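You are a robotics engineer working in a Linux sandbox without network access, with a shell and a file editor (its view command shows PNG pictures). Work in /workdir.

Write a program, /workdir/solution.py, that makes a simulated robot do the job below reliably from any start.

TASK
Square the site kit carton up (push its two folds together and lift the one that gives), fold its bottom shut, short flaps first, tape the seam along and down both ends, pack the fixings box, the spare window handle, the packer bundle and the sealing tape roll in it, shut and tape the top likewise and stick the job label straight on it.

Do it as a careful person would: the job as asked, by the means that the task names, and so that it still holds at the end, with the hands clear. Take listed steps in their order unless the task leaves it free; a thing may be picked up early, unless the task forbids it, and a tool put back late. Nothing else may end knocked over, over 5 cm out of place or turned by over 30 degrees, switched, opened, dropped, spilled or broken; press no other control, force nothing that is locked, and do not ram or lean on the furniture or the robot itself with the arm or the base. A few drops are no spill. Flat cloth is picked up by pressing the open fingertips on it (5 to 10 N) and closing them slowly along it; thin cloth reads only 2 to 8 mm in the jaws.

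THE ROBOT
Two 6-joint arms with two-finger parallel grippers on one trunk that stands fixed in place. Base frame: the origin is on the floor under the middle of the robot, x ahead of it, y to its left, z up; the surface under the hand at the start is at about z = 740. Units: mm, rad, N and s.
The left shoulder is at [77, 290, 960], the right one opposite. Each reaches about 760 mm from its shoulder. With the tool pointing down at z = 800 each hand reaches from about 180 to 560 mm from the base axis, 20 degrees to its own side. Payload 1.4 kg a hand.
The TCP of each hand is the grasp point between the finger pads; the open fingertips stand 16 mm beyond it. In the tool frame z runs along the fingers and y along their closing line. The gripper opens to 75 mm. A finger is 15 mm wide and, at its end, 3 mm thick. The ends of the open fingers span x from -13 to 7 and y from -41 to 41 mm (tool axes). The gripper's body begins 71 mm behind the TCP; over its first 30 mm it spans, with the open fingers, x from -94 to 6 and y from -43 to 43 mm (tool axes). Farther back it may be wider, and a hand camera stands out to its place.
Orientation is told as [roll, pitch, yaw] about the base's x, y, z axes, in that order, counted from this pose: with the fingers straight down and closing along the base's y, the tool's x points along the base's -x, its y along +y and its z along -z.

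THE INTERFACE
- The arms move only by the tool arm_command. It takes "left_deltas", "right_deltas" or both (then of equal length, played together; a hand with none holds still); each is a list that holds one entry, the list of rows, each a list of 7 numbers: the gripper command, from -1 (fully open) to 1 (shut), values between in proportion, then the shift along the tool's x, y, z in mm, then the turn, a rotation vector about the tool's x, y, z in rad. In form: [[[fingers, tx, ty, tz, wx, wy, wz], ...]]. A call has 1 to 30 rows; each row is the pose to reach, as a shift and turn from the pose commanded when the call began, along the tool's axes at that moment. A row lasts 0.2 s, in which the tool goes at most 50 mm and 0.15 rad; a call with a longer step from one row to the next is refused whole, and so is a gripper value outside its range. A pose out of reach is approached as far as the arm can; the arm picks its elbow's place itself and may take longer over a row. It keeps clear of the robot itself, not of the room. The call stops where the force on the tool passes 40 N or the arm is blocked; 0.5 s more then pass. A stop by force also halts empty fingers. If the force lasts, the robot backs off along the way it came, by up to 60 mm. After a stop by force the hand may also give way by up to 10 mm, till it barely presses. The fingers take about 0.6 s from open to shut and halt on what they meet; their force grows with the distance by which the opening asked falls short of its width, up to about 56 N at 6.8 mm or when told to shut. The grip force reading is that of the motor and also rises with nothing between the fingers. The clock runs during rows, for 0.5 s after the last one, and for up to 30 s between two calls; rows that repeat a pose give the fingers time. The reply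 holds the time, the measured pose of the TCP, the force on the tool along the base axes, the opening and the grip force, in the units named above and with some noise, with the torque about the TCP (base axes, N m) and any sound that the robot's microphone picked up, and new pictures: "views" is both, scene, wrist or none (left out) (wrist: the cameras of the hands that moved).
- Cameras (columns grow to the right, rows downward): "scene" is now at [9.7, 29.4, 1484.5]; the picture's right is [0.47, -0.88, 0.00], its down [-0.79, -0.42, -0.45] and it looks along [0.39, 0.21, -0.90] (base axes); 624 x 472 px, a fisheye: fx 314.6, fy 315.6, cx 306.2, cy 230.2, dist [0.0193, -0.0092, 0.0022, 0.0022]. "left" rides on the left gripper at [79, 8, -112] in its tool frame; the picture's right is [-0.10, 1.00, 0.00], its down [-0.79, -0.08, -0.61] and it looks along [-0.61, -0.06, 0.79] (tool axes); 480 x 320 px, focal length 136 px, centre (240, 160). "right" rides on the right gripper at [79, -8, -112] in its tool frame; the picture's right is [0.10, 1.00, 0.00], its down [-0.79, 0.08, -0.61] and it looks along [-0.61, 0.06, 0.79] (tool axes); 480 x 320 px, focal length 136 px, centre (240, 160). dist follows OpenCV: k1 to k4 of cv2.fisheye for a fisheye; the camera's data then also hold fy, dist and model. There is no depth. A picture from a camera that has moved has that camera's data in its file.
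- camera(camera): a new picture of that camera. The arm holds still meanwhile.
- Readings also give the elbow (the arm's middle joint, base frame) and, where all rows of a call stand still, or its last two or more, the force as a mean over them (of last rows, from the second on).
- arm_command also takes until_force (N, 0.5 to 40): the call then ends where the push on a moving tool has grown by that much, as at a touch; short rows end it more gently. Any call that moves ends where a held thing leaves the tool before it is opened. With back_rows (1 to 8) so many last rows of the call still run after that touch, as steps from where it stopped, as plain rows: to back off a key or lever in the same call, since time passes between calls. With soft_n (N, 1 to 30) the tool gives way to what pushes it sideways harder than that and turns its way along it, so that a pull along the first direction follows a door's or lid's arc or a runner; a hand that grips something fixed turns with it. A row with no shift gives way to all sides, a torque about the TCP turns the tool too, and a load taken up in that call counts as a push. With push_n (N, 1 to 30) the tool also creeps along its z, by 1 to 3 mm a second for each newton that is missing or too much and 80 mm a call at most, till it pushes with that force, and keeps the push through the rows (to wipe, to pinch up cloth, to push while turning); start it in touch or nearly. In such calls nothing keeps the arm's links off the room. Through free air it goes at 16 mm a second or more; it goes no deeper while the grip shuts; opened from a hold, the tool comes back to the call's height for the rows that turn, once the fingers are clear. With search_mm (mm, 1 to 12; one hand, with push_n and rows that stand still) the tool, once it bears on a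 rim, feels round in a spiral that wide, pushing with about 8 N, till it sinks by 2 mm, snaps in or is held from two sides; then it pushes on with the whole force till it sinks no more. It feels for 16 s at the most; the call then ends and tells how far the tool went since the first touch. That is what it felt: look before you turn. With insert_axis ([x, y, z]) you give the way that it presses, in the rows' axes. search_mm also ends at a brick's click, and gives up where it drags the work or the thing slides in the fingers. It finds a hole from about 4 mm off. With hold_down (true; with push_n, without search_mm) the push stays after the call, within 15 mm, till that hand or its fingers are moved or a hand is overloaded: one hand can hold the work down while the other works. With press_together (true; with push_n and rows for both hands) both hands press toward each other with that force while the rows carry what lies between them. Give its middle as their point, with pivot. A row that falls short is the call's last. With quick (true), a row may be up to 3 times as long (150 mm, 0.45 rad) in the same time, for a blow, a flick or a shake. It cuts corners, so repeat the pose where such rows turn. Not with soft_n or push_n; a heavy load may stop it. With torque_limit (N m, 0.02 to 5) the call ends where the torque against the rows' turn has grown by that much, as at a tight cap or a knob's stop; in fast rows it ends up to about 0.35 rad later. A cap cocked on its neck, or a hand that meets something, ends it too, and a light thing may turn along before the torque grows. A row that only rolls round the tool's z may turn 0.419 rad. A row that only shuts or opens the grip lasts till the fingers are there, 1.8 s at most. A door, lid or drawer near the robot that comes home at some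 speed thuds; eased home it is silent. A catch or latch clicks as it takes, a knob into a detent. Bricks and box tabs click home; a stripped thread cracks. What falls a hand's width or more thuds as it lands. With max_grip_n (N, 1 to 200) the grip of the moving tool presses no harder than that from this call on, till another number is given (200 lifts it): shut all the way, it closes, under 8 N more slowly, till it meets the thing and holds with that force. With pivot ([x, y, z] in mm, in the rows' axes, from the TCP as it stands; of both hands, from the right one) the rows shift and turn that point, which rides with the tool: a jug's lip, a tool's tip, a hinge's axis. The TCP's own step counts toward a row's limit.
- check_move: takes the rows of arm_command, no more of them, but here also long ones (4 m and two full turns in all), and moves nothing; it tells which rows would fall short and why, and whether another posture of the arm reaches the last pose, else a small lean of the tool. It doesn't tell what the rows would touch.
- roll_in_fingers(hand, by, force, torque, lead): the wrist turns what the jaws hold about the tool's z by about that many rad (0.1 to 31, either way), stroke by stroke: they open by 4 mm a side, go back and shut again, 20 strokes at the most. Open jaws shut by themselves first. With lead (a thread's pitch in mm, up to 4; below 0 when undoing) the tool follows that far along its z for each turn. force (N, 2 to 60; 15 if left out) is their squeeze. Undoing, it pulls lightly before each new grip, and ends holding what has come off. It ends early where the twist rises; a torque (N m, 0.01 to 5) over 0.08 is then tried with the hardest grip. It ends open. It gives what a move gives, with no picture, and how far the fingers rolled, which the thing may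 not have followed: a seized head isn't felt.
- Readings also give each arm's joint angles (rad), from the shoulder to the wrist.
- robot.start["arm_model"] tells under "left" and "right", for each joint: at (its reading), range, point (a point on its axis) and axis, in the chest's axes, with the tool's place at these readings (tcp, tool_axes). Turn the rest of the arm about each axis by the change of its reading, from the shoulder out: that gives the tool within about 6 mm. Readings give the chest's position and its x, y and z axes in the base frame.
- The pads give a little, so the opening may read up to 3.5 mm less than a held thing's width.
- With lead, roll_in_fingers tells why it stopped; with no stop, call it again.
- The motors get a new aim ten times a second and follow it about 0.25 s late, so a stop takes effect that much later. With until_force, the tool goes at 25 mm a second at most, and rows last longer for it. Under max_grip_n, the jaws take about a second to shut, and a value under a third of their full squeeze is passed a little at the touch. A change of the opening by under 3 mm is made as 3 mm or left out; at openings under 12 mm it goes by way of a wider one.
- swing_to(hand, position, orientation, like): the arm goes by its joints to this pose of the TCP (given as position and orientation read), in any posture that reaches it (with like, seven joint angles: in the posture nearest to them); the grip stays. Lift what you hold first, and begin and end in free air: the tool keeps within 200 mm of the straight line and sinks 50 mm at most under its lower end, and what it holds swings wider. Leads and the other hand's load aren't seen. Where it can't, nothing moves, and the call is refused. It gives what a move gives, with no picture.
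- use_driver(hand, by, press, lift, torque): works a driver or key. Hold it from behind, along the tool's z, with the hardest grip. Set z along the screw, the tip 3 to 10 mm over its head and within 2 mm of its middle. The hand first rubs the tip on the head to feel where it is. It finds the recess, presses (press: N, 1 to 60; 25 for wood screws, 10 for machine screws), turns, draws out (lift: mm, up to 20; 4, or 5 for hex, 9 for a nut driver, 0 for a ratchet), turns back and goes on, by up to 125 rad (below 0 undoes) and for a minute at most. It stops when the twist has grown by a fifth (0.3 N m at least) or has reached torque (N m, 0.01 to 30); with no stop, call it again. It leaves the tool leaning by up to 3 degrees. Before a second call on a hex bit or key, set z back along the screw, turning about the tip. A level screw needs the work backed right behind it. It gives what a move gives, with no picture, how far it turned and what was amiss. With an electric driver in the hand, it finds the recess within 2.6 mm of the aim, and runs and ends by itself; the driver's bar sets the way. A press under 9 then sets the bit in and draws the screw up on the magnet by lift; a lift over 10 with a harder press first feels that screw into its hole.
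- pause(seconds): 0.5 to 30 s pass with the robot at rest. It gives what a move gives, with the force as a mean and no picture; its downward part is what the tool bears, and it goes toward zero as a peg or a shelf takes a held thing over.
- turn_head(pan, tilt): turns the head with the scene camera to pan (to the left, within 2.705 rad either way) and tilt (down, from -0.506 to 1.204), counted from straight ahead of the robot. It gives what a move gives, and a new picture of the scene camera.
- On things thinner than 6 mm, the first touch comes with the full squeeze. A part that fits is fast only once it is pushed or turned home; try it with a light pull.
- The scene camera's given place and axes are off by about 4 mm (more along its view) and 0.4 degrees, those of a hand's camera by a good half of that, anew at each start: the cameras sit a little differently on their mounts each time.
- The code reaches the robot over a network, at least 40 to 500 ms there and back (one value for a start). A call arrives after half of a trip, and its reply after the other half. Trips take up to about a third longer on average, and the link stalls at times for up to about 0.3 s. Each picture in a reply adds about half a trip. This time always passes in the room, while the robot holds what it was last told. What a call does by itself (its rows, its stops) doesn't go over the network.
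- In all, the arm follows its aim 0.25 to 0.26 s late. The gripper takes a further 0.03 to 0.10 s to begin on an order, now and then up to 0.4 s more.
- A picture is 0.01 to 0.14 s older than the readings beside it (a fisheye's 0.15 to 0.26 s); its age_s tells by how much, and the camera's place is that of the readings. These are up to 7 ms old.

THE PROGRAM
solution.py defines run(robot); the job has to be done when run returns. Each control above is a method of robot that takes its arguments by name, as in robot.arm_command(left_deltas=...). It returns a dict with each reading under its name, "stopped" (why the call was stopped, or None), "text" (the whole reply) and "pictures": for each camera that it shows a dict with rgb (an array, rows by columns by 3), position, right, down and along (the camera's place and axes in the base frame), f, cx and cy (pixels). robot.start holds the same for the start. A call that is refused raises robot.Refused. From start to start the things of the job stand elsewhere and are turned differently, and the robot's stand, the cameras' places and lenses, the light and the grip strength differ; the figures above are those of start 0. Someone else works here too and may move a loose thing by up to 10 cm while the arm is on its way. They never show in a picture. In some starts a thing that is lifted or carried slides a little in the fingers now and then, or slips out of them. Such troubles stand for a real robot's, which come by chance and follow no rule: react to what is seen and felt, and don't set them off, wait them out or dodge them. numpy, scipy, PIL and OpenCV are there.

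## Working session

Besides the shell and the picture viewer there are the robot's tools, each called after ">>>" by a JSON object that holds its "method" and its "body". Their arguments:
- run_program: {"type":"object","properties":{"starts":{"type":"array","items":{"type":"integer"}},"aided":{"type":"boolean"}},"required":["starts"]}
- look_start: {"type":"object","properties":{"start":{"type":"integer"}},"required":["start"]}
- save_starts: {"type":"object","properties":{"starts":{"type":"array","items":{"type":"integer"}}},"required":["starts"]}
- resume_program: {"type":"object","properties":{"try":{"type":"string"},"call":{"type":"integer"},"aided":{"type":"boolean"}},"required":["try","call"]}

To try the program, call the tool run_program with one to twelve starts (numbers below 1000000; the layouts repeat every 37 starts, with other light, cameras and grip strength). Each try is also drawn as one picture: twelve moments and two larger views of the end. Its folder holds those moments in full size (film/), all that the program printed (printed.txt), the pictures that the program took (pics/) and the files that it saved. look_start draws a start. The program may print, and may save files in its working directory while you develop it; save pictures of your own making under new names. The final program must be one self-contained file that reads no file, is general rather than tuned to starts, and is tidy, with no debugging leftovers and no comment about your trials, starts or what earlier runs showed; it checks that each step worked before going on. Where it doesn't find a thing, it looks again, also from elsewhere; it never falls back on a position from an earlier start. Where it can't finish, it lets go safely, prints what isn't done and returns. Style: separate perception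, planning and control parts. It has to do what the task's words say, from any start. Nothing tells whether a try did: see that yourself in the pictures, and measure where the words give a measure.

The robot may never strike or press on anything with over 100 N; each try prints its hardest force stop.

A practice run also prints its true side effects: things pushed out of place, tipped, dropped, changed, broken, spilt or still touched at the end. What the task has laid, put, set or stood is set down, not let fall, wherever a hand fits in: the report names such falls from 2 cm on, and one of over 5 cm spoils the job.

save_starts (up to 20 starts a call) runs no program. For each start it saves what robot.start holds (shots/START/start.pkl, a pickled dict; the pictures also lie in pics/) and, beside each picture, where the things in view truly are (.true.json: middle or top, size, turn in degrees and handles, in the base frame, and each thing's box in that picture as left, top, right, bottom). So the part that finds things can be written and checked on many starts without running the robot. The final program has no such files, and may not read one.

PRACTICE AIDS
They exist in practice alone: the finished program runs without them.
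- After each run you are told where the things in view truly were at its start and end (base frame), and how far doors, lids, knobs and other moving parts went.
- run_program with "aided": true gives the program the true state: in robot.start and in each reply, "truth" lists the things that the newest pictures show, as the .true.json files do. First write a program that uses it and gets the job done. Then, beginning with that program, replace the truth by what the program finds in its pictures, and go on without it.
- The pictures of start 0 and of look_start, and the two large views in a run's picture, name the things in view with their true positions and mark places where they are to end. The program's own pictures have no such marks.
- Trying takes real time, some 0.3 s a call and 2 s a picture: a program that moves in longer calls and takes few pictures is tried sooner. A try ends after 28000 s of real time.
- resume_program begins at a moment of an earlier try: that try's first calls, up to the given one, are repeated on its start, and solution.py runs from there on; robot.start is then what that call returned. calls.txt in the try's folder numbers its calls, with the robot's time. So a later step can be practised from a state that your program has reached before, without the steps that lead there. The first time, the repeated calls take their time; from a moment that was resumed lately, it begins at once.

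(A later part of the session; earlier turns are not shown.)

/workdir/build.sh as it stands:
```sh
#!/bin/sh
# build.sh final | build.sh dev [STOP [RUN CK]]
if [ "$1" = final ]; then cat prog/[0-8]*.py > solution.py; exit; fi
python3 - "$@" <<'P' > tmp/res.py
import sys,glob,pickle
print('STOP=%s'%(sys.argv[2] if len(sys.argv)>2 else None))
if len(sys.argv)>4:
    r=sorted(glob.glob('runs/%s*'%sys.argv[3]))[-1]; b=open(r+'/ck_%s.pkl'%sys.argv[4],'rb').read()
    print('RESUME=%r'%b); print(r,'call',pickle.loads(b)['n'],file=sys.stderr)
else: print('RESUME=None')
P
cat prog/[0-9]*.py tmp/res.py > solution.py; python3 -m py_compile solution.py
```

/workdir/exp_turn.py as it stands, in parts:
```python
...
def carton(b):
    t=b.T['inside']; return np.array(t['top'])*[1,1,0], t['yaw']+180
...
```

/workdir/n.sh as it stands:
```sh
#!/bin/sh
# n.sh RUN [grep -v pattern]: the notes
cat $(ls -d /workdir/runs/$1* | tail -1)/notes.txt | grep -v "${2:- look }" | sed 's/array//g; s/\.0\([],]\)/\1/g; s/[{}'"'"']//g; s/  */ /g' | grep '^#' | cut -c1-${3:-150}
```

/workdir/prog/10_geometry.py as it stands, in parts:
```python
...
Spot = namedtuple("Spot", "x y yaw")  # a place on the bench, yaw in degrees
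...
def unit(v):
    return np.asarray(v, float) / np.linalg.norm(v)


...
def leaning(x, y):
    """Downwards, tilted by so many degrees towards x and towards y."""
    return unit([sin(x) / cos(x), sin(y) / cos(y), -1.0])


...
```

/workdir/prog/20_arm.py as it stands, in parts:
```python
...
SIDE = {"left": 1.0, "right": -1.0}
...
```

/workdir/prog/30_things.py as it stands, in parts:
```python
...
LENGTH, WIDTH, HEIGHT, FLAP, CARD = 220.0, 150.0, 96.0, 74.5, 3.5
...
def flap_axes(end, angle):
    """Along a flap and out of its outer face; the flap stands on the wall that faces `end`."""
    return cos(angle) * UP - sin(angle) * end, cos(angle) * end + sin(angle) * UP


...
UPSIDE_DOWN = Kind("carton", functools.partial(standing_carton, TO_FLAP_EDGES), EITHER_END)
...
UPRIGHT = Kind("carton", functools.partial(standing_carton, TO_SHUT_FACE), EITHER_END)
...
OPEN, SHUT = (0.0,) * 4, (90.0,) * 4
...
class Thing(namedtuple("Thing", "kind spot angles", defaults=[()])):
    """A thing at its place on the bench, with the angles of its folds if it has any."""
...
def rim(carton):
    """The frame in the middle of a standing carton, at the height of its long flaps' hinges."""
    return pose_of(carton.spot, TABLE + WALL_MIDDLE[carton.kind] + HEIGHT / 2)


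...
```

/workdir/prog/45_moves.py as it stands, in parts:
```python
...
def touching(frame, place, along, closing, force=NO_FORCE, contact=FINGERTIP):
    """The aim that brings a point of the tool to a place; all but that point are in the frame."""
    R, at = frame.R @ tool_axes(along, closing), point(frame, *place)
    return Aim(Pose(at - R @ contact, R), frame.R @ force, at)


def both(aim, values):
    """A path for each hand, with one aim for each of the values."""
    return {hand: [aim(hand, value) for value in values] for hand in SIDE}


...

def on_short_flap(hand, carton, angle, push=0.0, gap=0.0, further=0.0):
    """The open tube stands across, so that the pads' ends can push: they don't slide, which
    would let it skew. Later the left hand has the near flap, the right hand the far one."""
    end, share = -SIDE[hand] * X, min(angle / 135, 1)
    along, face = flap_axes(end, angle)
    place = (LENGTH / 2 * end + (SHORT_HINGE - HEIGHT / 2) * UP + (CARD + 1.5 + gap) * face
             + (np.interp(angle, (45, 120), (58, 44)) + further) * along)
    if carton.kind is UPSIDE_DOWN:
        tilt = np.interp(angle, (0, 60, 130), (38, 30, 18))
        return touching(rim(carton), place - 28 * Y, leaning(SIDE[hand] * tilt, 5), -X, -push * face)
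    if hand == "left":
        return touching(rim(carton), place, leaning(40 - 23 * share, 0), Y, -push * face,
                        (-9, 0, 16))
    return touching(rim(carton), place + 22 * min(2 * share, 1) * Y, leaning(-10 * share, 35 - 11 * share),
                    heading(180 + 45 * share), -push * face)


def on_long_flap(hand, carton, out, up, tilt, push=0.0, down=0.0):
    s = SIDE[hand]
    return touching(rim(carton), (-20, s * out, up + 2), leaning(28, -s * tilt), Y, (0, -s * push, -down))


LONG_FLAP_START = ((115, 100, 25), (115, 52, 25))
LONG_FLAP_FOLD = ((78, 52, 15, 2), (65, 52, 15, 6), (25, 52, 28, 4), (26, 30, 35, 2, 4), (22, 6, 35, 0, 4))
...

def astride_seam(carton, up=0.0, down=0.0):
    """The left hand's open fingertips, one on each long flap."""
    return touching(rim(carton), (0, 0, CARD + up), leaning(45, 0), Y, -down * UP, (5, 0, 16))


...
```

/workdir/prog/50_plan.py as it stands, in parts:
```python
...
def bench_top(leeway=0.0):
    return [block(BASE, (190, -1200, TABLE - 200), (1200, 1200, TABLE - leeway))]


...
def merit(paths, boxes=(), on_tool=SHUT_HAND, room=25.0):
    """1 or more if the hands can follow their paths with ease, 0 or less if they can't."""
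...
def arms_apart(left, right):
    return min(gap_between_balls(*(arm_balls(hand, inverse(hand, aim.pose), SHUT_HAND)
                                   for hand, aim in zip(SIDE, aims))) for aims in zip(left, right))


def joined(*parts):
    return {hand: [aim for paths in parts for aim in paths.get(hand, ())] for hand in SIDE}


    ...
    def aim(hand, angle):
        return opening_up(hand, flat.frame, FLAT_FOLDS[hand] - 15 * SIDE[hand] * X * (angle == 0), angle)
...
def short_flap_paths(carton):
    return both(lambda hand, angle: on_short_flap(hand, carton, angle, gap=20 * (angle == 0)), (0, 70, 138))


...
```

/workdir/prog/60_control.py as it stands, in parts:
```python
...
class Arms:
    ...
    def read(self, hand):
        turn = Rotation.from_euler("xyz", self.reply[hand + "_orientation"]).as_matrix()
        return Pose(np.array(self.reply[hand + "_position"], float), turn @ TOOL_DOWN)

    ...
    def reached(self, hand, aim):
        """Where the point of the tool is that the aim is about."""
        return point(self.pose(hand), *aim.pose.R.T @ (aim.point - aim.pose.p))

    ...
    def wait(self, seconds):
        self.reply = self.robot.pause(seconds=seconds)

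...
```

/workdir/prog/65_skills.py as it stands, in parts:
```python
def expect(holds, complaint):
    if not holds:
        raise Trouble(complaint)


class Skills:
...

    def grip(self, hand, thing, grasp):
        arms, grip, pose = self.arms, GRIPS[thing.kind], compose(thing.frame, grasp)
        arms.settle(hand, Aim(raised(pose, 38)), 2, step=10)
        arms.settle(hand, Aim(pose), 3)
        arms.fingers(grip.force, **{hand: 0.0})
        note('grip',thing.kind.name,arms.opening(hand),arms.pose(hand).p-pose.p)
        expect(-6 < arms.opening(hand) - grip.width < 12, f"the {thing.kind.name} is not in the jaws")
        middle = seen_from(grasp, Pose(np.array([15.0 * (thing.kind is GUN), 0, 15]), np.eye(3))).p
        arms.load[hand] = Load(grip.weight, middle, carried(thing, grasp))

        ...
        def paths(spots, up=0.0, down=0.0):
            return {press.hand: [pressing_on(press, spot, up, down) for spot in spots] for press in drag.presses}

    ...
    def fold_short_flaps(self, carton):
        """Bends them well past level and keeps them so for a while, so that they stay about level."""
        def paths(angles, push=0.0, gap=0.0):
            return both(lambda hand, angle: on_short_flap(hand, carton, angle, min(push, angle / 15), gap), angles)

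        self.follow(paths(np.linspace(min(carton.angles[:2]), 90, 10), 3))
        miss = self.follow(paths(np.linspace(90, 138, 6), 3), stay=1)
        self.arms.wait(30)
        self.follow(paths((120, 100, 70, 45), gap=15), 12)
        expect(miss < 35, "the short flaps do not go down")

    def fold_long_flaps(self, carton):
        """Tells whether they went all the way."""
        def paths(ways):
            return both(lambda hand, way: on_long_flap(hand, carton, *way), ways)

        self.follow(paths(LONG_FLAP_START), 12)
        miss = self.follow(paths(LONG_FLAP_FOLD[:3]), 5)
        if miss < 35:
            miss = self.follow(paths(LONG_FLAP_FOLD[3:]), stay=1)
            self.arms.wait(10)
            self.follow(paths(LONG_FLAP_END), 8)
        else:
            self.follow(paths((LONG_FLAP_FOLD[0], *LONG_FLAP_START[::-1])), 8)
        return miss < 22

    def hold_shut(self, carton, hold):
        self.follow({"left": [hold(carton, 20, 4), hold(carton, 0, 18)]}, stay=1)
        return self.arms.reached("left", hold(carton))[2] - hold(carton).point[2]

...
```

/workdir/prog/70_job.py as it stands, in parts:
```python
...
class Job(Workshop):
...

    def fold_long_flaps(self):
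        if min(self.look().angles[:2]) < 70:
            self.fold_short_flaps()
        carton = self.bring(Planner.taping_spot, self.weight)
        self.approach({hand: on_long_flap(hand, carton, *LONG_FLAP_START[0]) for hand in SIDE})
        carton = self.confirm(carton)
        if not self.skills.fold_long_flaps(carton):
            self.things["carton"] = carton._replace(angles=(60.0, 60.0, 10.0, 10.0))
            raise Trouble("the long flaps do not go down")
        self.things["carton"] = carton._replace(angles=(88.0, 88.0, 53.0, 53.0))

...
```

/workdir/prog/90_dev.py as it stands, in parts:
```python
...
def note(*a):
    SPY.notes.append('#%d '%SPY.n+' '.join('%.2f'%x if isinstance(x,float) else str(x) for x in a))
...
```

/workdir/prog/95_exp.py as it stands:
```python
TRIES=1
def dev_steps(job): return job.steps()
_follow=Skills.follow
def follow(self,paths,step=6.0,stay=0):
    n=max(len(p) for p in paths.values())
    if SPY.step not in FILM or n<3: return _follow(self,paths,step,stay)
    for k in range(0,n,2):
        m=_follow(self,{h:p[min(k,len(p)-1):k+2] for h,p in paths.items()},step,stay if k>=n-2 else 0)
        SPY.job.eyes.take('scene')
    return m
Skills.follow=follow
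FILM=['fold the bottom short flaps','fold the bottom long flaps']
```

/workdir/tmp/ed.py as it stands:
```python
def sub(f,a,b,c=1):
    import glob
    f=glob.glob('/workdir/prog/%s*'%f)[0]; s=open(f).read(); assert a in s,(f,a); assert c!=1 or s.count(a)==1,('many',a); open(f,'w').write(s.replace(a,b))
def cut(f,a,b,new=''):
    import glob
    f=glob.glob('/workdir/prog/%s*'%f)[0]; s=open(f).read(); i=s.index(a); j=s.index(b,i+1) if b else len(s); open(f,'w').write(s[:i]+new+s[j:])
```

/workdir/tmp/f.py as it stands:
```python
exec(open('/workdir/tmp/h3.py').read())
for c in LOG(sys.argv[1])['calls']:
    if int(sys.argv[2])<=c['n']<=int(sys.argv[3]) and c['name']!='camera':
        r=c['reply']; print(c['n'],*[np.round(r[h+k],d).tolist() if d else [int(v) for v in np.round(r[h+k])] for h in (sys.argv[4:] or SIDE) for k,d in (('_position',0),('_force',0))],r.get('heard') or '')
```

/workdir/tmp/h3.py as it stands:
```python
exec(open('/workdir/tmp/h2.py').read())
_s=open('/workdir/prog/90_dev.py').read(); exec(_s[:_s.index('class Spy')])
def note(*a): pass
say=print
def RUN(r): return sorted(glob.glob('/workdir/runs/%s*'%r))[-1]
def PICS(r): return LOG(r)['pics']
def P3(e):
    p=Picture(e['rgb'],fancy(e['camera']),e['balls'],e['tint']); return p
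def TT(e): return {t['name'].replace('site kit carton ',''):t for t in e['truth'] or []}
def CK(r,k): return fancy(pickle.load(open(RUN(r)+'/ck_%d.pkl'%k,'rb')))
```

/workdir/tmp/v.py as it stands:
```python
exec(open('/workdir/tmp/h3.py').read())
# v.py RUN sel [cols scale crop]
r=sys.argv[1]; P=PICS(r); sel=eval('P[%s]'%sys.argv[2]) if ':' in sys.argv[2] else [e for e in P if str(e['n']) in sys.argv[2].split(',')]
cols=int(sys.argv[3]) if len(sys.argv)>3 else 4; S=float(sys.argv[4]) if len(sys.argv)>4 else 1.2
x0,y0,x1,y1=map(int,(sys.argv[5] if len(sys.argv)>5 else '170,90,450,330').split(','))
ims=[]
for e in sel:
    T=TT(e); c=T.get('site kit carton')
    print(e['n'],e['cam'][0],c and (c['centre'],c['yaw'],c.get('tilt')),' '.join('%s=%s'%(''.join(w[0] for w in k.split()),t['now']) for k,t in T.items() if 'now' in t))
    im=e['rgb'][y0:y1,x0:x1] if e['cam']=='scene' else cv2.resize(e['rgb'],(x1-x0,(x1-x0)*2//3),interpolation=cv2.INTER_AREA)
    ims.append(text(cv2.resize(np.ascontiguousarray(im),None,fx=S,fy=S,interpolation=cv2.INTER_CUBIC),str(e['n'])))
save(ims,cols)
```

View /workdir/tmp/m.png

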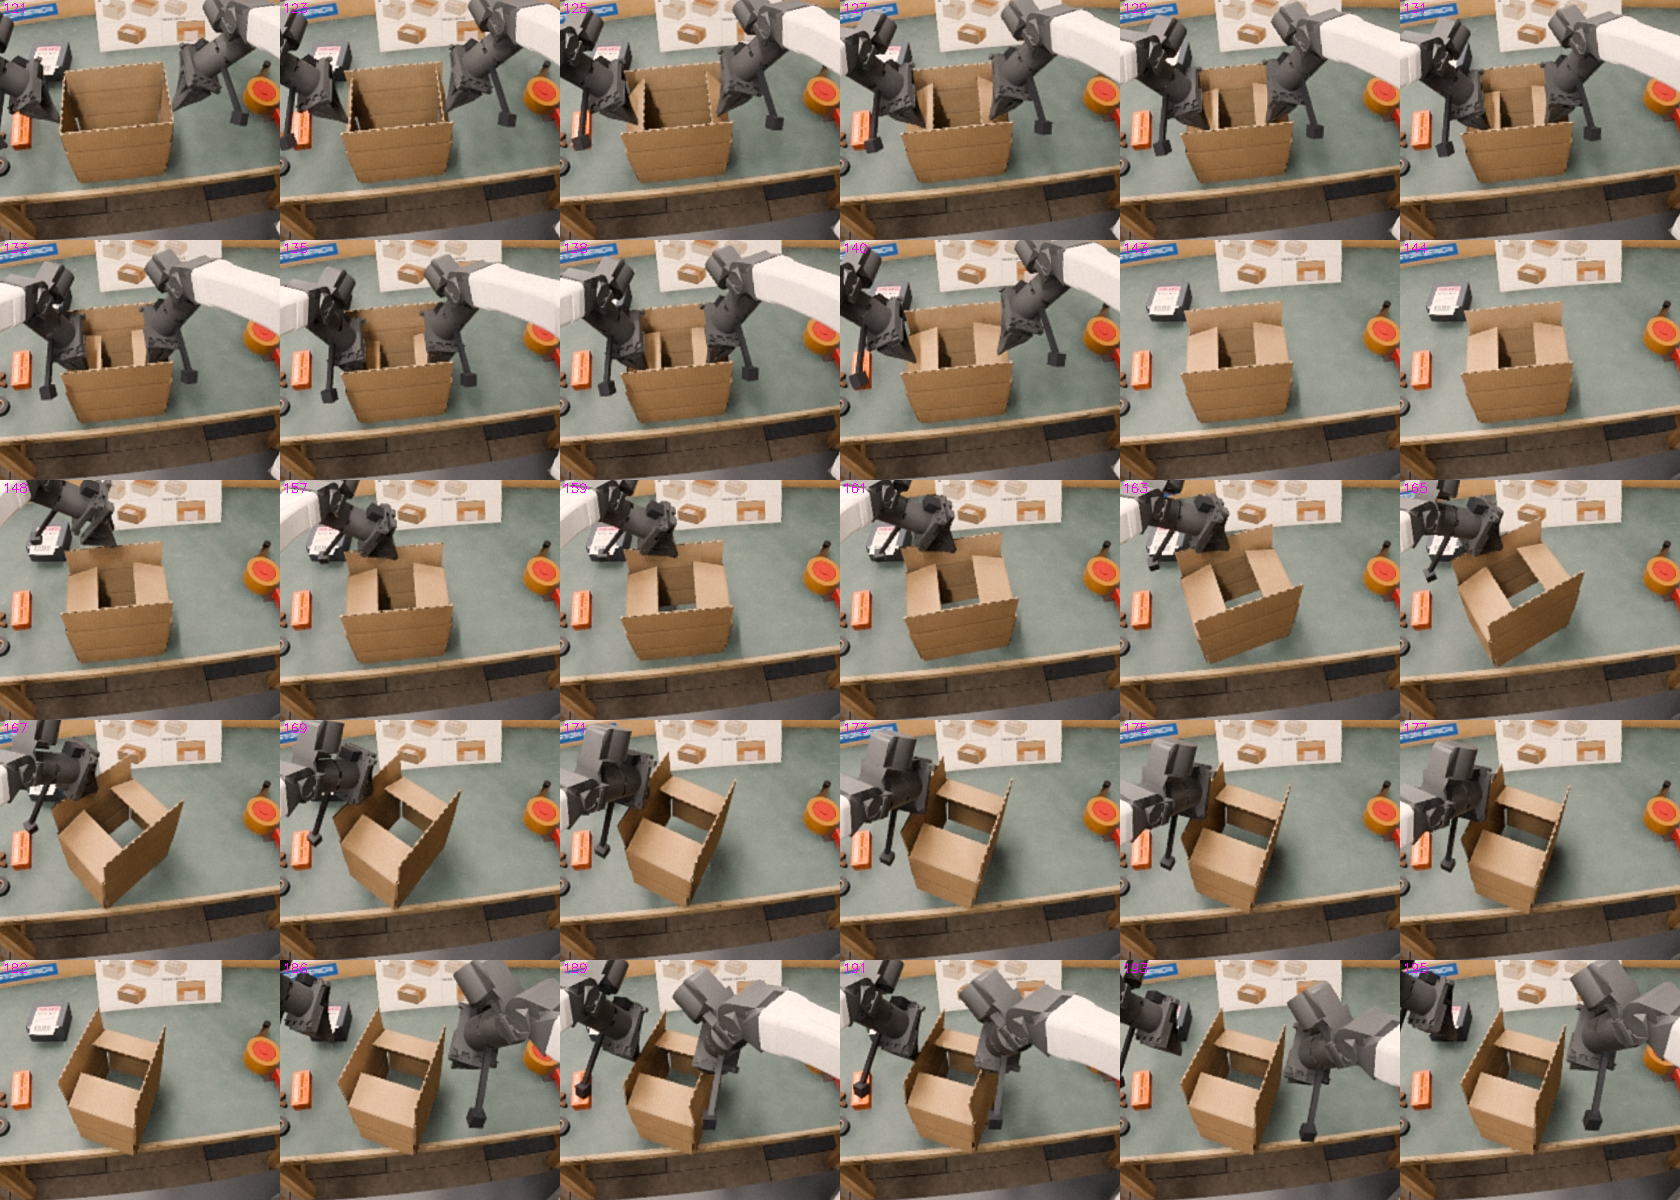

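```bash
cd /workdir; cat > tmp/e.py <<'E'
exec(open('/workdir/tmp/ed.py').read())
sub('45','tilt = np.interp(angle, (0, 60, 130), (38, 30, 18))','tilt = np.interp(angle, (0, 60, 150), (38, 30, 12))')
sub('45','def on_short_flap(hand, carton, angle, push=0.0, gap=0.0, further=0.0):','OVERBEND = 150.0  # the short flaps spring back by two fifths of this\n\n\ndef on_short_flap(hand, carton, angle, push=0.0, gap=0.0):')
sub('45','(np.interp(angle, (45, 120), (58, 44)) + further) * along','np.interp(angle, (45, 120), (58, 47)) * along')
sub('50','(0, 70, 138)','(0, 70, OVERBEND)')
cut('65','        self.follow(paths(np.linspace(min(carton.angles[:2]), 90, 10), 3))','    def fold_long_flaps','''        self.follow(paths(np.linspace(min(carton.angles[:2]), OVERBEND, 16), 3.5), stay=1)
        lag = self.push_through(lambda hand, push: on_short_flap(hand, carton, OVERBEND, push), 3.5, 9.0)
        self.arms.wait(30)
        self.follow(paths((130, 100, 70, 45), gap=15), 10)
        expect(lag < 20, "the short flaps do not go down")

''')
sub('65','''    def grip(self, hand, thing, grasp):''','''    def push_through(self, aim, push, hardest):
        """Each hand pushes harder until it gets to its aim. Tells how far the worse one lags."""
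        def lag(hand):
            goal = aim(hand, pushes[hand])
            return (goal.point - self.arms.reached(hand, goal)) @ unit(goal.force)

        pushes = dict.fromkeys(SIDE, push)
        for _ in range(5):
            if max(map(lag, SIDE)) < 3:
                break
            pushes = {hand: min(pushes[hand] + np.clip(lag(hand) / 5, 0, 2), hardest) for hand in SIDE}
            self.follow({hand: [aim(hand, pushes[hand])] for hand in SIDE}, 4, 1)
            note('push',np.array(list(pushes.values())),np.array(list(map(lag,SIDE))))
        return max(map(lag, SIDE))

    def grip(self, hand, thing, grasp):''')
sub('95','n<3','n<3 or n>15')
E
python3 tmp/e.py; SHORT=1 OMP_NUM_THREADS=1 timeout 560 python3 tmp/pl.py 3 13 1 2>&1 | sed 's/ F .* up / up /' | cut -c1-150; sed -i "s/^FILM=.*/FILM=['fold the bottom long flaps']/" prog/95_exp.py; ./build.sh dev 6 059 3
```

```text
 3 fr313 up 405, -20,-90(1.2 52/16) T >F420, -20,-24(5.3) t 0 0 0 0
13 fr367 up 435, -20,-80(1.8 52/16) T >F450, -20,-24(6.0) t 1 0 0 1
 1 fr207 up 405, -20,-90(1.4 52/24) T >F360,-120,-14(5.3) t 1 0 0 2runs/059_start3 call 114
```

>>> {"method": "resume_program", "body": {"try": "059_start3", "call": 114, "aided": true}}

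```text
start 3: the program ran to its end; ended at 447 s after 46 calls; force stops 0; side effects: none; picture: runs/061_start3/film.png
truly, at the start (base frame, mm): fixings box middle [391.0, 160.0, 756.0], turned 27.0 degrees; site kit carton inside top [413.0, -34.0, 818.0], turned -91.0 degrees; spare window handle middle [500.0, 365.0, 749.0], turned 68.0 degrees; packer bundle middle [597.0, 163.0, 752.0], turned 154.0 degrees; sealing tape roll middle [398.0, 319.0, 750.0], turned -102.0 degrees; job label middle [707.0, 185.0, 815.0], turned -100.0 degrees; site kit carton front bottom flap middle [369.0, -33.0, 742.0], turned to 0.0 degrees (shut 90.0, open 0.0); site kit carton left bottom flap middle [373.0, 2.0, 748.0], turned to 0.0 degrees (shut 90.0, open 0.0); site kit carton back bottom flap middle [367.0, -183.0, 751.0], turned to 0.0 degrees (shut 90.0, open 0.0); site kit carton left wall middle [456.0, 1.0, 748.0], turned to 2.0 degrees (shut 90.0, open 0.0); site kit carton back wall middle [453.0, -184.0, 751.0], turned to 178.0 degrees (shut 90.0, open 0.0); site kit carton front top flap middle [541.0, -35.0, 742.0], turned to 0.0 degrees (shut 90.0, open 0.0); site kit carton left top flap middle [538.0, 0.0, 748.0], turned to 0.0 degrees (shut 90.0, open 0.0); site kit carton back top flap middle [540.0, -185.0, 751.0], turned to 0.0 degrees (shut 90.0, open 0.0)
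truly, at the end (base frame, mm): site kit carton middle [388.0, -147.0, 864.0], turned -12.0 degrees; fixings box middle [503.0, 258.0, 756.0], turned 2.0 degrees; site kit carton inside top [404.0, -72.0, 906.0], turned -12.0 degrees; spare window handle middle [500.0, 365.0, 749.0], turned 68.0 degrees; packer bundle middle [372.0, 398.0, 752.0], turned -171.0 degrees; sealing tape roll middle [398.0, 319.0, 750.0], turned -102.0 degrees; job label middle [707.0, 185.0, 815.0], turned -100.0 degrees; site kit carton front bottom flap middle [391.0, -133.0, 948.0], turned to 20.9 degrees (shut 90.0, open 0.0); site kit carton left bottom flap middle [335.0, -58.0, 909.0], turned to 88.5 degrees (shut 90.0, open 0.0); site kit carton back bottom flap middle [426.0, 1.0, 950.0], turned to 1.6 degrees (shut 90.0, open 0.0); site kit carton right bottom flap middle [480.0, -86.0, 909.0], turned to 89.6 degrees (shut 90.0, open 0.0); site kit carton left wall middle [298.0, -49.0, 864.0], turned to 87.4 degrees (shut 90.0, open 0.0); site kit carton back wall middle [427.0, 2.0, 864.0], turned to 92.6 degrees (shut 90.0, open 0.0); site kit carton right wall middle [517.0, -96.0, 864.0], turned to 87.4 degrees (shut 90.0, open 0.0); site kit carton left top flap middle [298.0, -49.0, 782.0], turned to 0.1 degrees (shut 90.0, open 0.0); site kit carton back top flap middle [427.0, 1.0, 778.0], turned to 0.9 degrees (shut 90.0, open 0.0)
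truly, parts that move: site kit carton front bottom flap turns from 90 (shut) to 0 (open) degrees: 0 at the start, 0 to 50.7 on the way, 20.9 at the end; site kit carton left bottom flap turns from 90 (shut) to 0 (open) degrees: 0 at the start, 0 to 144.5 on the way, 88.5 at the end; site kit carton back bottom flap turns from 90 (shut) to 0 (open) degrees: 0 at the start, -5.1 to 13.7 on the way, 1.6 at the end; site kit carton left wall turns from 90 (shut) to 0 (open) degrees: 2 at the start, 2 to 87.9 on the way, 87.4 at the end; site kit carton back wall turns from 90 (shut) to 0 (open) degrees: 178 at the start, 92.1 to 178 on the way, 92.6 at the end; site kit carton front top flap turns from 90 (shut) to 0 (open) degrees: 0 at the start, 0 to 1.4 on the way, 1.2 at the end; site kit carton left top flap turns from 90 (shut) to 0 (open) degrees: 0 at the start, 0 to 0.1 on the way, 0.1 at the end; site kit carton back top flap turns from 90 (shut) to 0 (open) degrees: 0 at the start, 0 to 1.6 on the way, 0.9 at the end
#160 TROUBLE the long flaps do not go down
#160 FAILED in 5 fold the bottom long flaps Trouble('the long flaps do not go down')
  File "solution.py", line 2343, in fold_long_flaps
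```

```bash
cd /workdir; ./n.sh 061 | grep -v "Trace\|find"; python3 tmp/v.py 061 -6: 3 1.8 | cut -c1-130 | sed 's/ [a-z]tf=[^ ]*//g'; python3 tmp/f.py 061 150 160
```

```text
#119 confirm carton None [0.1 0.3 0. ] [-1.4 1.8 -0.3 0. ] 0.96 149
#121 follow left: [0, -5, 7], right: [-0, 5, 7]
#122 follow left: [-0, 1, 2], right: [-1, -2, 1]
#122 push [5.1 5.1] [-0.1 -0.8]
#124 follow left: [3, -1, -6], right: [1, 1, -5]
#124 == 4 fold the bottom short flaps cpu 0.45 clock 350.90
#128 shift 4.86 [420 -20 -24] (52, 0)
#132 confirm carton None [-0.1 0.1 -0. ] [85. 85. -1.8 -1.3] 0.79 124
#139 pinch 3.00
#141 follow left: [-2, 0, 4]
#143 follow left: [-1, 1, -12]
#149 confirm carton None [ 0.5 0.2 -0.2] [85. 85. -2.1 -2.5] 0.84 147
#150 follow left: [1, 3, 3], right: [-1, 0, -0]
#151 follow left: [-3, 1, -5], right: [1, -1, 3]
#153 follow left: [4, 18, -3], right: [-1, -18, -4]
#155 follow left: [-10, 8, -11], right: [-15, -9, -14]
#157 follow left: [-1, -0, -11], right: [-1, 0, -8]
#159 follow left: [-2, 1, 1], right: [5, 3, 2]
#160 TROUBLE the long flaps do not go down
#160 FAILED in 5 fold the bottom long flaps Trouble(the long flaps do not go down)
145 s ([387.0, -79.0, 864.0], -24.0, 90) 
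149 s ([387.0, -79.0, 864.0], -24.0, 90) fbf=0.4 bbf=-3.5 lbf=87.5 bw=92.6 rbf=89.6 lw=87.4
152 s ([388.0, -80.0, 864.0], -23.0, 90) fbf=12.4 bbf=10.6 lbf=87.6 bw=92.5 rbf=89.6 lw=87.5
154 s ([391.0, -98.0, 864.0], -19.0, 89) bbf=13.3 fbf=50.7 lbf=88.7 bw=92.6 rbf=89.6 lw=87.4
158 s None bbf=1.6 lbf=88.5 fbf=20.9 bw=92.6 rbf=89.6 lw=87.4
160 s None fbf=20.9 lbf=88.5 bbf=1.6 rbf=89.6 lw=87.4 bw=92.6
150 [443, 114, 993] [1, 0, 1] [348, -105, 990] [2, 2, 1] 
151 [418, 61, 985] [5, 5, 0] [369, -56, 991] [-4, -8, -2] 
153 [410, 43, 988] [0, 6, 0] [383, -39, 986] [-1, -5, 1] 
155 [398, 32, 933] [0, 0, 0] [371, -28, 930] [0, 1, 1] 
156 [398, 33, 930] [1, 1, 0] [371, -29, 929] [0, 1, 1] 
157 [413, 43, 989] [0, -1, -1] [377, -38, 992] [0, -1, -1] 
159 [439, 110, 1023] [-3, 0, -1] [354, -102, 1026] [1, 2, 1] 
```

View /workdir/tmp/m.png

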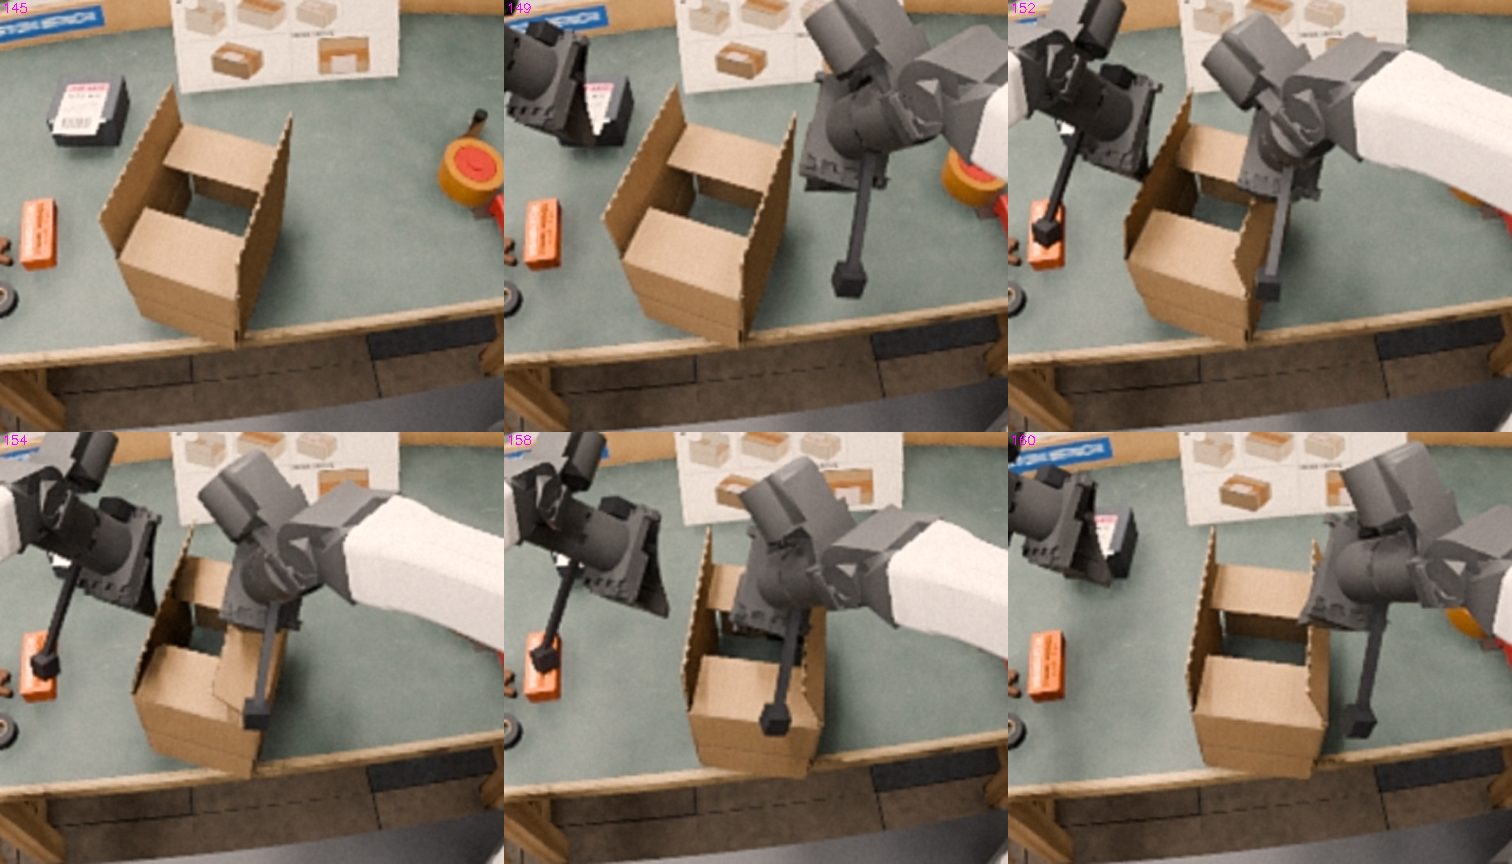

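```bash
cd /workdir; grep -n -A6 "^def leaning\|^def tool_axes" prog/10_geometry.py; cat > tmp/a.py <<'E'
exec(open('/workdir/tmp/h4.py').read())
def olf(hand,carton,angle,pitch,t0,t1,x,gap=0):
    side=SIDE[hand]*Y; along,face=flap_axes(side,angle)
    place=WIDTH/2*side+(CARD+1.5+gap)*face+np.interp(angle,(30,90),(62,55))*along+x*X
    return touching(rim(carton),place,leaning(pitch,-SIDE[hand]*np.interp(angle,(0,60),(t0,t1))),Y)
for kind in (UPSIDE_DOWN,UPRIGHT):
  for pitch,t0,t1,x in ((0,42,35,-20),(8,42,35,-20),(8,42,35,0),(15,42,35,-20),(28,15,35,-20)):
    o=''
    for s in ((420,-20,-24),(360,-120,-14),(450,-20,-24),(390,-100,-24),(420,80,-19),(375,-160,-30)):
        c=Thing(kind,Spot(*s),OPEN); P={h:[olf(h,c,a,pitch,t0,t1,x,22*(a==0)) for a in (0,30,60,90)] for h in SIDE}
        o+=' | %.1f %.1f %.0f'%(merit({'left':P['left']},bench_top()),merit({'right':P['right']},bench_top()),arms_apart(P['left'],P['right']))
    print(pitch,t0,t1,x,o)
E
python3 tmp/a.py
```

```text
66:def tool_axes(along, closing):
67-    """Tool axes with the fingers along one vector, closing as near as can be along another."""
68-    z = unit(along)
69-    y = unit(closing - np.dot(closing, z) * z)
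70-    return np.array([cross(y, z), y, z]).T
71-
72-
73:def leaning(x, y):
74-    """Downwards, tilted by so many degrees towards x and towards y."""
75-    return unit([sin(x) / cos(x), sin(y) / cos(y), -1.0])
76-
77-
78-def pose_of(spot, z=TABLE):
79-    return Pose(np.array([spot.x, spot.y, z]), about_z(spot.yaw))
0 42 35 -20  | -2.5 6.0 34 | 3.0 3.0 34 | -2.6 5.8 34 | -1.1 4.6 34 | -1.8 5.9 34 | -2.4 3.7 39
8 42 35 -20  | -0.3 5.7 34 | 4.2 3.8 34 | -1.8 6.5 34 | 1.3 5.0 34 | -0.3 5.8 34 | -1.6 4.4 34
8 42 35 0  | -1.6 6.2 34 | 3.9 3.8 34 | -2.3 6.3 34 | 0.5 5.3 34 | -0.8 6.3 34 | -2.2 4.5 36
15 42 35 -20  | 1.3 5.0 34 | 4.9 3.9 34 | 0.2 5.9 34 | 2.8 4.3 34 | 0.9 5.1 34 | 1.9 4.0 34
28 15 35 -20  | 4.5 3.9 34 | 3.6 2.7 34 | 4.1 4.7 34 | 4.6 3.1 34 | 4.5 4.0 34 | 4.1 2.9 34
0 42 35 -20  | 0.1 4.1 34 | 4.1 3.0 34 | -1.7 4.1 34 | 1.6 3.6 34 | 0.3 4.1 34 | -1.6 3.0 34
8 42 35 -20  | 1.8 3.9 34 | 3.8 2.2 34 | 0.7 4.1 34 | 3.3 2.9 34 | 1.5 4.1 34 | 2.3 2.3 34
8 42 35 0  | 1.3 4.1 34 | 4.1 2.8 34 | -1.5 4.1 34 | 2.8 3.5 34 | 1.2 4.1 34 | -1.1 2.8 34
15 42 35 -20  | 3.2 3.4 34 | 3.2 1.5 34 | 2.4 4.1 34 | 4.1 2.3 34 | 2.7 3.5 34 | 3.9 1.7 34
28 15 35 -20  | 4.1 2.6 34 | 2.2 0.5 34 | 4.1 3.8 34 | 4.1 1.4 34 | 4.1 2.7 34 | 4.1 0.7 34
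```

```bash
cd /workdir; sed -i 's/for pitch,t0,t1,x in .*/for pitch,t0,t1,x in ((20,45,35,-20),(24,45,35,-20),(20,45,35,-10),(24,45,35,0)):/' tmp/a.py; python3 tmp/a.py; grep -n "LONG_FLAP\|on_long_flap" prog/*.py
```

```text
20 45 35 -20  | 2.2 4.6 34 | 4.4 3.5 34 | 1.3 5.5 34 | 3.8 3.9 34 | 1.4 4.7 34 | 3.2 3.6 34
24 45 35 -20  | 3.0 4.2 34 | 4.0 3.1 34 | 2.3 5.1 34 | 4.6 3.5 34 | 2.1 4.3 34 | 4.0 3.2 34
20 45 35 -10  | 2.0 4.8 34 | 4.7 3.6 34 | 1.0 5.8 34 | 3.6 4.1 34 | 1.3 4.9 34 | 2.7 3.7 34
24 45 35 0  | 2.7 4.8 34 | 4.6 3.4 34 | 1.8 5.7 34 | 4.3 3.9 34 | 2.0 4.9 34 | 3.1 3.5 34
20 45 35 -20  | 4.0 2.8 34 | 2.7 1.1 34 | 3.3 3.6 34 | 4.1 1.9 34 | 3.2 3.1 34 | 4.1 1.3 34
24 45 35 -20  | 4.1 2.4 34 | 2.5 0.7 34 | 4.1 3.3 34 | 4.1 1.6 34 | 3.9 2.7 34 | 4.1 1.0 34
20 45 35 -10  | 3.9 3.0 34 | 3.1 1.4 34 | 3.1 3.9 34 | 4.1 2.2 34 | 3.1 3.3 34 | 4.1 1.6 34
24 45 35 0  | 4.1 2.9 34 | 3.2 1.5 34 | 3.8 3.9 34 | 4.1 2.2 34 | 3.8 3.3 34 | 4.1 1.6 34
prog/45_moves.py:158:def on_long_flap(hand, carton, out, up, tilt, push=0.0, down=0.0):
prog/45_moves.py:163:LONG_FLAP_START = ((115, 100, 25), (115, 52, 25))
prog/45_moves.py:164:LONG_FLAP_FOLD = ((78, 52, 15, 2), (65, 52, 15, 6), (25, 52, 28, 4), (26, 30, 35, 2, 4), (22, 6, 35, 0, 4))
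prog/45_moves.py:165:LONG_FLAP_END = ((28, 30, 35), (40, 62, 35), (110, 85, 35))
prog/50_plan.py:166:    ways = (*LONG_FLAP_START, LONG_FLAP_FOLD[1], LONG_FLAP_FOLD[-1])
prog/50_plan.py:167:    return joined(both(lambda hand, way: on_long_flap(hand, carton, *way), ways),
prog/65_skills.py:146:            return both(lambda hand, way: on_long_flap(hand, carton, *way), ways)
prog/65_skills.py:148:        self.follow(paths(LONG_FLAP_START), 12)
prog/65_skills.py:149:        miss = self.follow(paths(LONG_FLAP_FOLD[:3]), 5)
prog/65_skills.py:151:            miss = self.follow(paths(LONG_FLAP_FOLD[3:]), stay=1)
prog/65_skills.py:153:            self.follow(paths(LONG_FLAP_END), 8)
prog/65_skills.py:155:            self.follow(paths((LONG_FLAP_FOLD[0], *LONG_FLAP_START[::-1])), 8)
prog/70_job.py:253:        self.approach({hand: on_long_flap(hand, carton, *LONG_FLAP_START[0]) for hand in SIDE})
```

```bash
cd /workdir; cat > tmp/e.py <<'E'
exec(open('/workdir/tmp/ed.py').read())
cut('45','def on_long_flap','def astride_seam','''def on_long_flap(hand, carton, angle, push=0.0, gap=0.0):
    """A new crease gives way suddenly. The pads also bear down, or the carton would then slide off."""
    side = SIDE[hand] * Y
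    along, face = flap_axes(side, angle)
    place = WIDTH / 2 * side - 10 * X + (CARD + 1.5 + gap) * face + np.interp(angle, (30, 90), (62, 55)) * along
    return touching(rim(carton), place, leaning(20, -SIDE[hand] * np.interp(angle, (0, 60), (45, 35))), Y,
                    -push * (face + np.interp(angle, (15, 60), (0.55, 0)) * along))


''')
sub('50','''    ways = (*LONG_FLAP_START, LONG_FLAP_FOLD[1], LONG_FLAP_FOLD[-1])
    return joined(both(lambda hand, way: on_long_flap(hand, carton, *way), ways),''','''    return joined(both(lambda hand, angle: on_long_flap(hand, carton, angle, gap=25 * (angle == 0)), (0, 40, 90)),''')
cut('65','    def fold_long_flaps','    def hold_shut','''    def fold_long_flaps(self, carton):
        """Tells whether they went all the way; short flaps that stand too high would jam them."""
        def paths(ways, gap=0.0):
            return both(lambda hand, way: on_long_flap(hand, carton, *way, gap), ways)

        def lag(angle):
            return self.push_through(lambda hand, push: on_long_flap(hand, carton, angle, push), 5.0, 9.0)

        self.follow(paths(((0, 0), (3, 2), (8, 4), (14, 5.5), (22, 5.5), (35, 5))), 4, 1)
        free = lag(35) < 12
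        if free:
            self.follow(paths((((angle, 5) for angle in range(45, 91, 9)))), 5, 1)
            free = lag(90) < 15
            self.arms.wait(10)
        self.follow(paths([(angle, 0) for angle in ((80, 60, 40, 20) if free else (15, 0))], 18), 8)
        return free

''')
sub('65','paths((((angle, 5) for angle in range(45, 91, 9))))','paths([(angle, 5) for angle in range(45, 91, 9)])')
sub('70','on_long_flap(hand, carton, *LONG_FLAP_START[0])','on_long_flap(hand, carton, 0, gap=25)')
E
python3 tmp/e.py; ./build.sh dev 6 061 4
```

```text
runs/061_start3 call 124
```

>>> {"method": "resume_program", "body": {"try": "061_start3", "call": 124, "aided": true}}

```text
start 3: the program ran to its end; ended at 467 s after 50 calls; force stops 0; side effects: none; picture: runs/062_start3/film.png
truly, at the start (base frame, mm): fixings box middle [391.0, 160.0, 756.0], turned 27.0 degrees; site kit carton inside top [413.0, -34.0, 818.0], turned -91.0 degrees; spare window handle middle [500.0, 365.0, 749.0], turned 68.0 degrees; packer bundle middle [597.0, 163.0, 752.0], turned 154.0 degrees; sealing tape roll middle [398.0, 319.0, 750.0], turned -102.0 degrees; job label middle [707.0, 185.0, 815.0], turned -100.0 degrees; site kit carton front bottom flap middle [369.0, -33.0, 742.0], turned to 0.0 degrees (shut 90.0, open 0.0); site kit carton left bottom flap middle [373.0, 2.0, 748.0], turned to 0.0 degrees (shut 90.0, open 0.0); site kit carton back bottom flap middle [367.0, -183.0, 751.0], turned to 0.0 degrees (shut 90.0, open 0.0); site kit carton left wall middle [456.0, 1.0, 748.0], turned to 2.0 degrees (shut 90.0, open 0.0); site kit carton back wall middle [453.0, -184.0, 751.0], turned to 178.0 degrees (shut 90.0, open 0.0);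 site kit carton front top flap middle [541.0, -35.0, 742.0], turned to 0.0 degrees (shut 90.0, open 0.0); site kit carton left top flap middle [538.0, 0.0, 748.0], turned to 0.0 degrees (shut 90.0, open 0.0); site kit carton back top flap middle [540.0, -185.0, 751.0], turned to 0.0 degrees (shut 90.0, open 0.0)
truly, at the end (base frame, mm): site kit carton middle [367.0, -122.0, 864.0], turned -21.0 degrees; fixings box middle [503.0, 258.0, 756.0], turned 2.0 degrees; site kit carton inside top [395.0, -51.0, 906.0], turned -21.0 degrees; spare window handle middle [500.0, 365.0, 749.0], turned 68.0 degrees; packer bundle middle [372.0, 398.0, 752.0], turned -171.0 degrees; sealing tape roll middle [398.0, 319.0, 750.0], turned -102.0 degrees; job label middle [707.0, 185.0, 815.0], turned -100.0 degrees
truly, parts that move: site kit carton front bottom flap turns from 90 (shut) to 0 (open) degrees: 0 at the start, 0 to 90.3 on the way, 53.1 at the end; site kit carton left bottom flap turns from 90 (shut) to 0 (open) degrees: 0 at the start, 0 to 144.5 on the way, 88.6 at the end; site kit carton back bottom flap turns from 90 (shut) to 0 (open) degrees: 0 at the start, -5.1 to 20 on the way, 7.6 at the end; site kit carton left wall turns from 90 (shut) to 0 (open) degrees: 2 at the start, 2 to 88 on the way, 88 at the end; site kit carton back wall turns from 90 (shut) to 0 (open) degrees: 178 at the start, 92 to 178 on the way, 92 at the end; site kit carton front top flap turns from 90 (shut) to 0 (open) degrees: 0 at the start, -0.6 to 6.1 on the way, 6.1 at the end; site kit carton left top flap turns from 90 (shut) to 0 (open) degrees: 0 at the start, 0 to 0.1 on the way, 0.1 at the end; site kit carton back top flap turns from 90 (shut) to 0 (open) degrees: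 0 at the start, -2.5 to 2.4 on the way, -1.2 at the end
#174 TROUBLE the carton is not seen
#174 FAILED in 6 tape the bottom Trouble('the carton is not seen')
  File "solution.py", line 31, in option_or
```

```bash
cd /workdir; ./n.sh 062 | grep -v "Trace" | tail -32; python3 tmp/v.py 062 -12:-2 5 1.2 | cut -c1-150 ; python3 tmp/f.py 062 148 170
```

```text
#127 find carton 0 [410.2 -10.4 -90.3] [85. 85. -1.7 -1.4] 1.00 0.79 131
#127 find carton 0 [410.4 -9.8 -90.4] [-1.4 2.7 -1.5 1.2] 1.00 0.73 135
#127 find carton 130 [410.2 -10.4 -90.3] [85. 85. -1.7 -1.4] 0.9280389 0.79 131
#127 find carton 130 [410.4 -9.6 -90.4] [-1.4 2. -1.5 1.3] 0.9002532 0.73 135
#128 find carton 0 [410.3 -10.4 -90.3] [85. 85. -1.6 -1.2] 1.00 0.80 132
#128 find carton 130 [410.3 -10.4 -90.3] [85. 85. -1.6 -1.2] 0.938632 0.80 132
#128 shift 4.85 [420 -20 -24] (52, 0)
#132 confirm carton None [-0. 0.2 0. ] [85. 85. -1.6 -1.2] 0.81 126
#139 pinch 3.00
#141 follow left: [-3, 2, 6]
#143 follow left: [-0, 3, -7]
#146 find carton 0 [423. -14.5 -23.7] [85. 85. -2.3 -2.2] 1.00 0.83 150
#146 find carton 0 [408.2 -17.9 -90.1] [85. 85. 4.2 -2. ] 1.00 0.22 129
#146 find carton 130 [423.1 -14.4 -23.8] [85. 85. -2.2 -2.3] 0.87626636 0.83 150
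#146 find carton 130 [ 404.6 29.4 -122.6] [85. 85. -5.2 -3.9] 0.784908 0.33 153
#150 confirm carton None [ 0.1 0.2 -0.1] [85. 85. -2.5 -2.4] 0.83 150
#151 follow left: [-2, 0, -9], right: [-5, -1, -5]
#153 follow left: [-2, 5, -18], right: [-9, -6, -16]
#155 follow left: [5, 19, -13], right: [-16, -20, -18]
#157 follow left: [13, 26, -10], right: [-16, -21, -14]
#159 follow left: [20, 32, -6], right: [-18, -24, -11]
#161 follow left: [23, 35, -6], right: [-13, -19, -4]
#164 follow left: [-0, -1, -7], right: [-2, -0, -8]
#166 follow left: [-0, -0, 1], right: [0, 1, -1]
#167 == 5 fold the bottom long flaps cpu 2.45 clock 451.60
#170 find carton 0 [421.7 -8.4 -18.3] [88. 88. 51.1 53. ] 1.00 0.08 119
#170 find carton 130 [396.8 -44.1 -22.3] [88. 88. 53.1 53.9] 0.81073105 0.48 117
#170 find carton 660 [396.6 -44.2 -22.2] [88. 88. 53.1 53.8] 0.78847015 0.48 117
#172 find carton 660 [392.8 -51. -19.6] [88. 88. 53.4 56.1] 0.79604846 0.38 85
#174 find carton 660 [397.4 -44.3 -22.2] [88. 88. 53.1 54.3] 0.778937 0.48 117
#174 TROUBLE the carton is not seen
#174 FAILED in 6 tape the bottom Trouble(the carton is not seen)
150 s ([380.0, -84.0, 864.0], -25.0, 90) fbf=0.4 bbf=-3.9 bw=92.5 lbf=87.3 rbf=89.5 lw=87.5 ftf=0.6 btf=1.1 ltf=0.1
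152 s ([379.0, -87.0, 864.0], -25.0, 90) fbf=1.1 bbf=-2.0 bw=92.6 lbf=87.3 rbf=89.5 lw=87.4 btf=1.1 ftf=0.6 ltf=0.1 rtf=-0.0
154 s ([379.0, -87.0, 864.0], -24.0, 90) fbf=7.6 bbf=3.9 bw=92.5 lbf=87.4 rbf=89.5 lw=87.5 btf=1.1 ftf=0.6 ltf=0.1
156 s ([380.0, -86.0, 864.0], -24.0, 90) fbf=14.4 bbf=13.7 bw=92.5 lbf=87.7 rbf=89.5 lw=87.5 ftf=-0.6 btf=2.4 ltf=0.1 rtf=-0.0
158 s ([379.0, -88.0, 864.0], -24.0, 90) fbf=44.9 bbf=20.0 lbf=88.6 bw=92.5 rbf=89.5 lw=87.5 ftf=1.1 btf=0.6 ltf=0.1
160 s ([377.0, -92.0, 864.0], -24.0, 90) bbf=15.5 fbf=72.6 bw=92.6 lbf=89.2 rbf=89.5 lw=87.4 ftf=4.6 btf=-2.5 ltf=0.1
162 s ([375.0, -96.0, 864.0], -24.0, 90) fbf=90.3 bbf=7.8 bw=92.6 lbf=90.0 rbf=90.0 lw=87.4 btf=-2.1 ltf=0.1 rtf=-0.0
165 s ([367.0, -122.0, 864.0], -21.0, 90) bbf=7.6 fbf=53.1 lbf=88.6 rbf=89.5 bw=92.0 lw=88.0 btf=-1.2 ltf=0.1 rtf=-0.0
167 s ([367.0, -122.0, 864.0], -21.0, 90) fbf=53.1 bbf=7.6 lbf=88.6 rbf=89.5 bw=92.0 lw=88.0 btf=-1.2 ltf=0.1 rtf=-0.0
170 s ([367.0, -122.0, 864.0], -21.0, 90) 
148 [444, 101, 998] [-1, 0, 0] [118, -589, 1010] [1, -1, 0] 
149 [444, 101, 998] [-2, 0, 0] [355, -117, 996] [1, 0, 1] 
151 [433, 71, 987] [2, 1, 0] [362, -88, 994] [-2, -2, -1] 
153 [429, 64, 977] [4, 3, 2] [363, -82, 982] [-4, -4, 1] 
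155 [426, 56, 976] [4, 8, 4] [366, -74, 972] [-6, -9, 4] 
157 [428, 48, 964] [3, 9, 6] [372, -60, 962] [-6, -9, 5] 
159 [431, 46, 952] [3, 9, 7] [374, -55, 948] [-3, -6, 8] 
161 [434, 46, 935] [4, 7, 8] [379, -49, 937] [-2, -7, 9] 
163 [434, 46, 935] [3, 8, 8] [379, -48, 937] [-4, -6, 11] 
164 [416, 28, 978] [-1, 0, -2] [383, -46, 978] [0, 1, -2] 
166 [433, 68, 1002] [-2, 0, -1] [368, -84, 1002] [3, 1, 0] 
168 [123, 588, 1012] [0, 1, 1] [368, -84, 1001] [2, 1, 1] 
169 [123, 588, 1012] [0, 2, 0] [118, -586, 1014] [0, 2, -2] 
```

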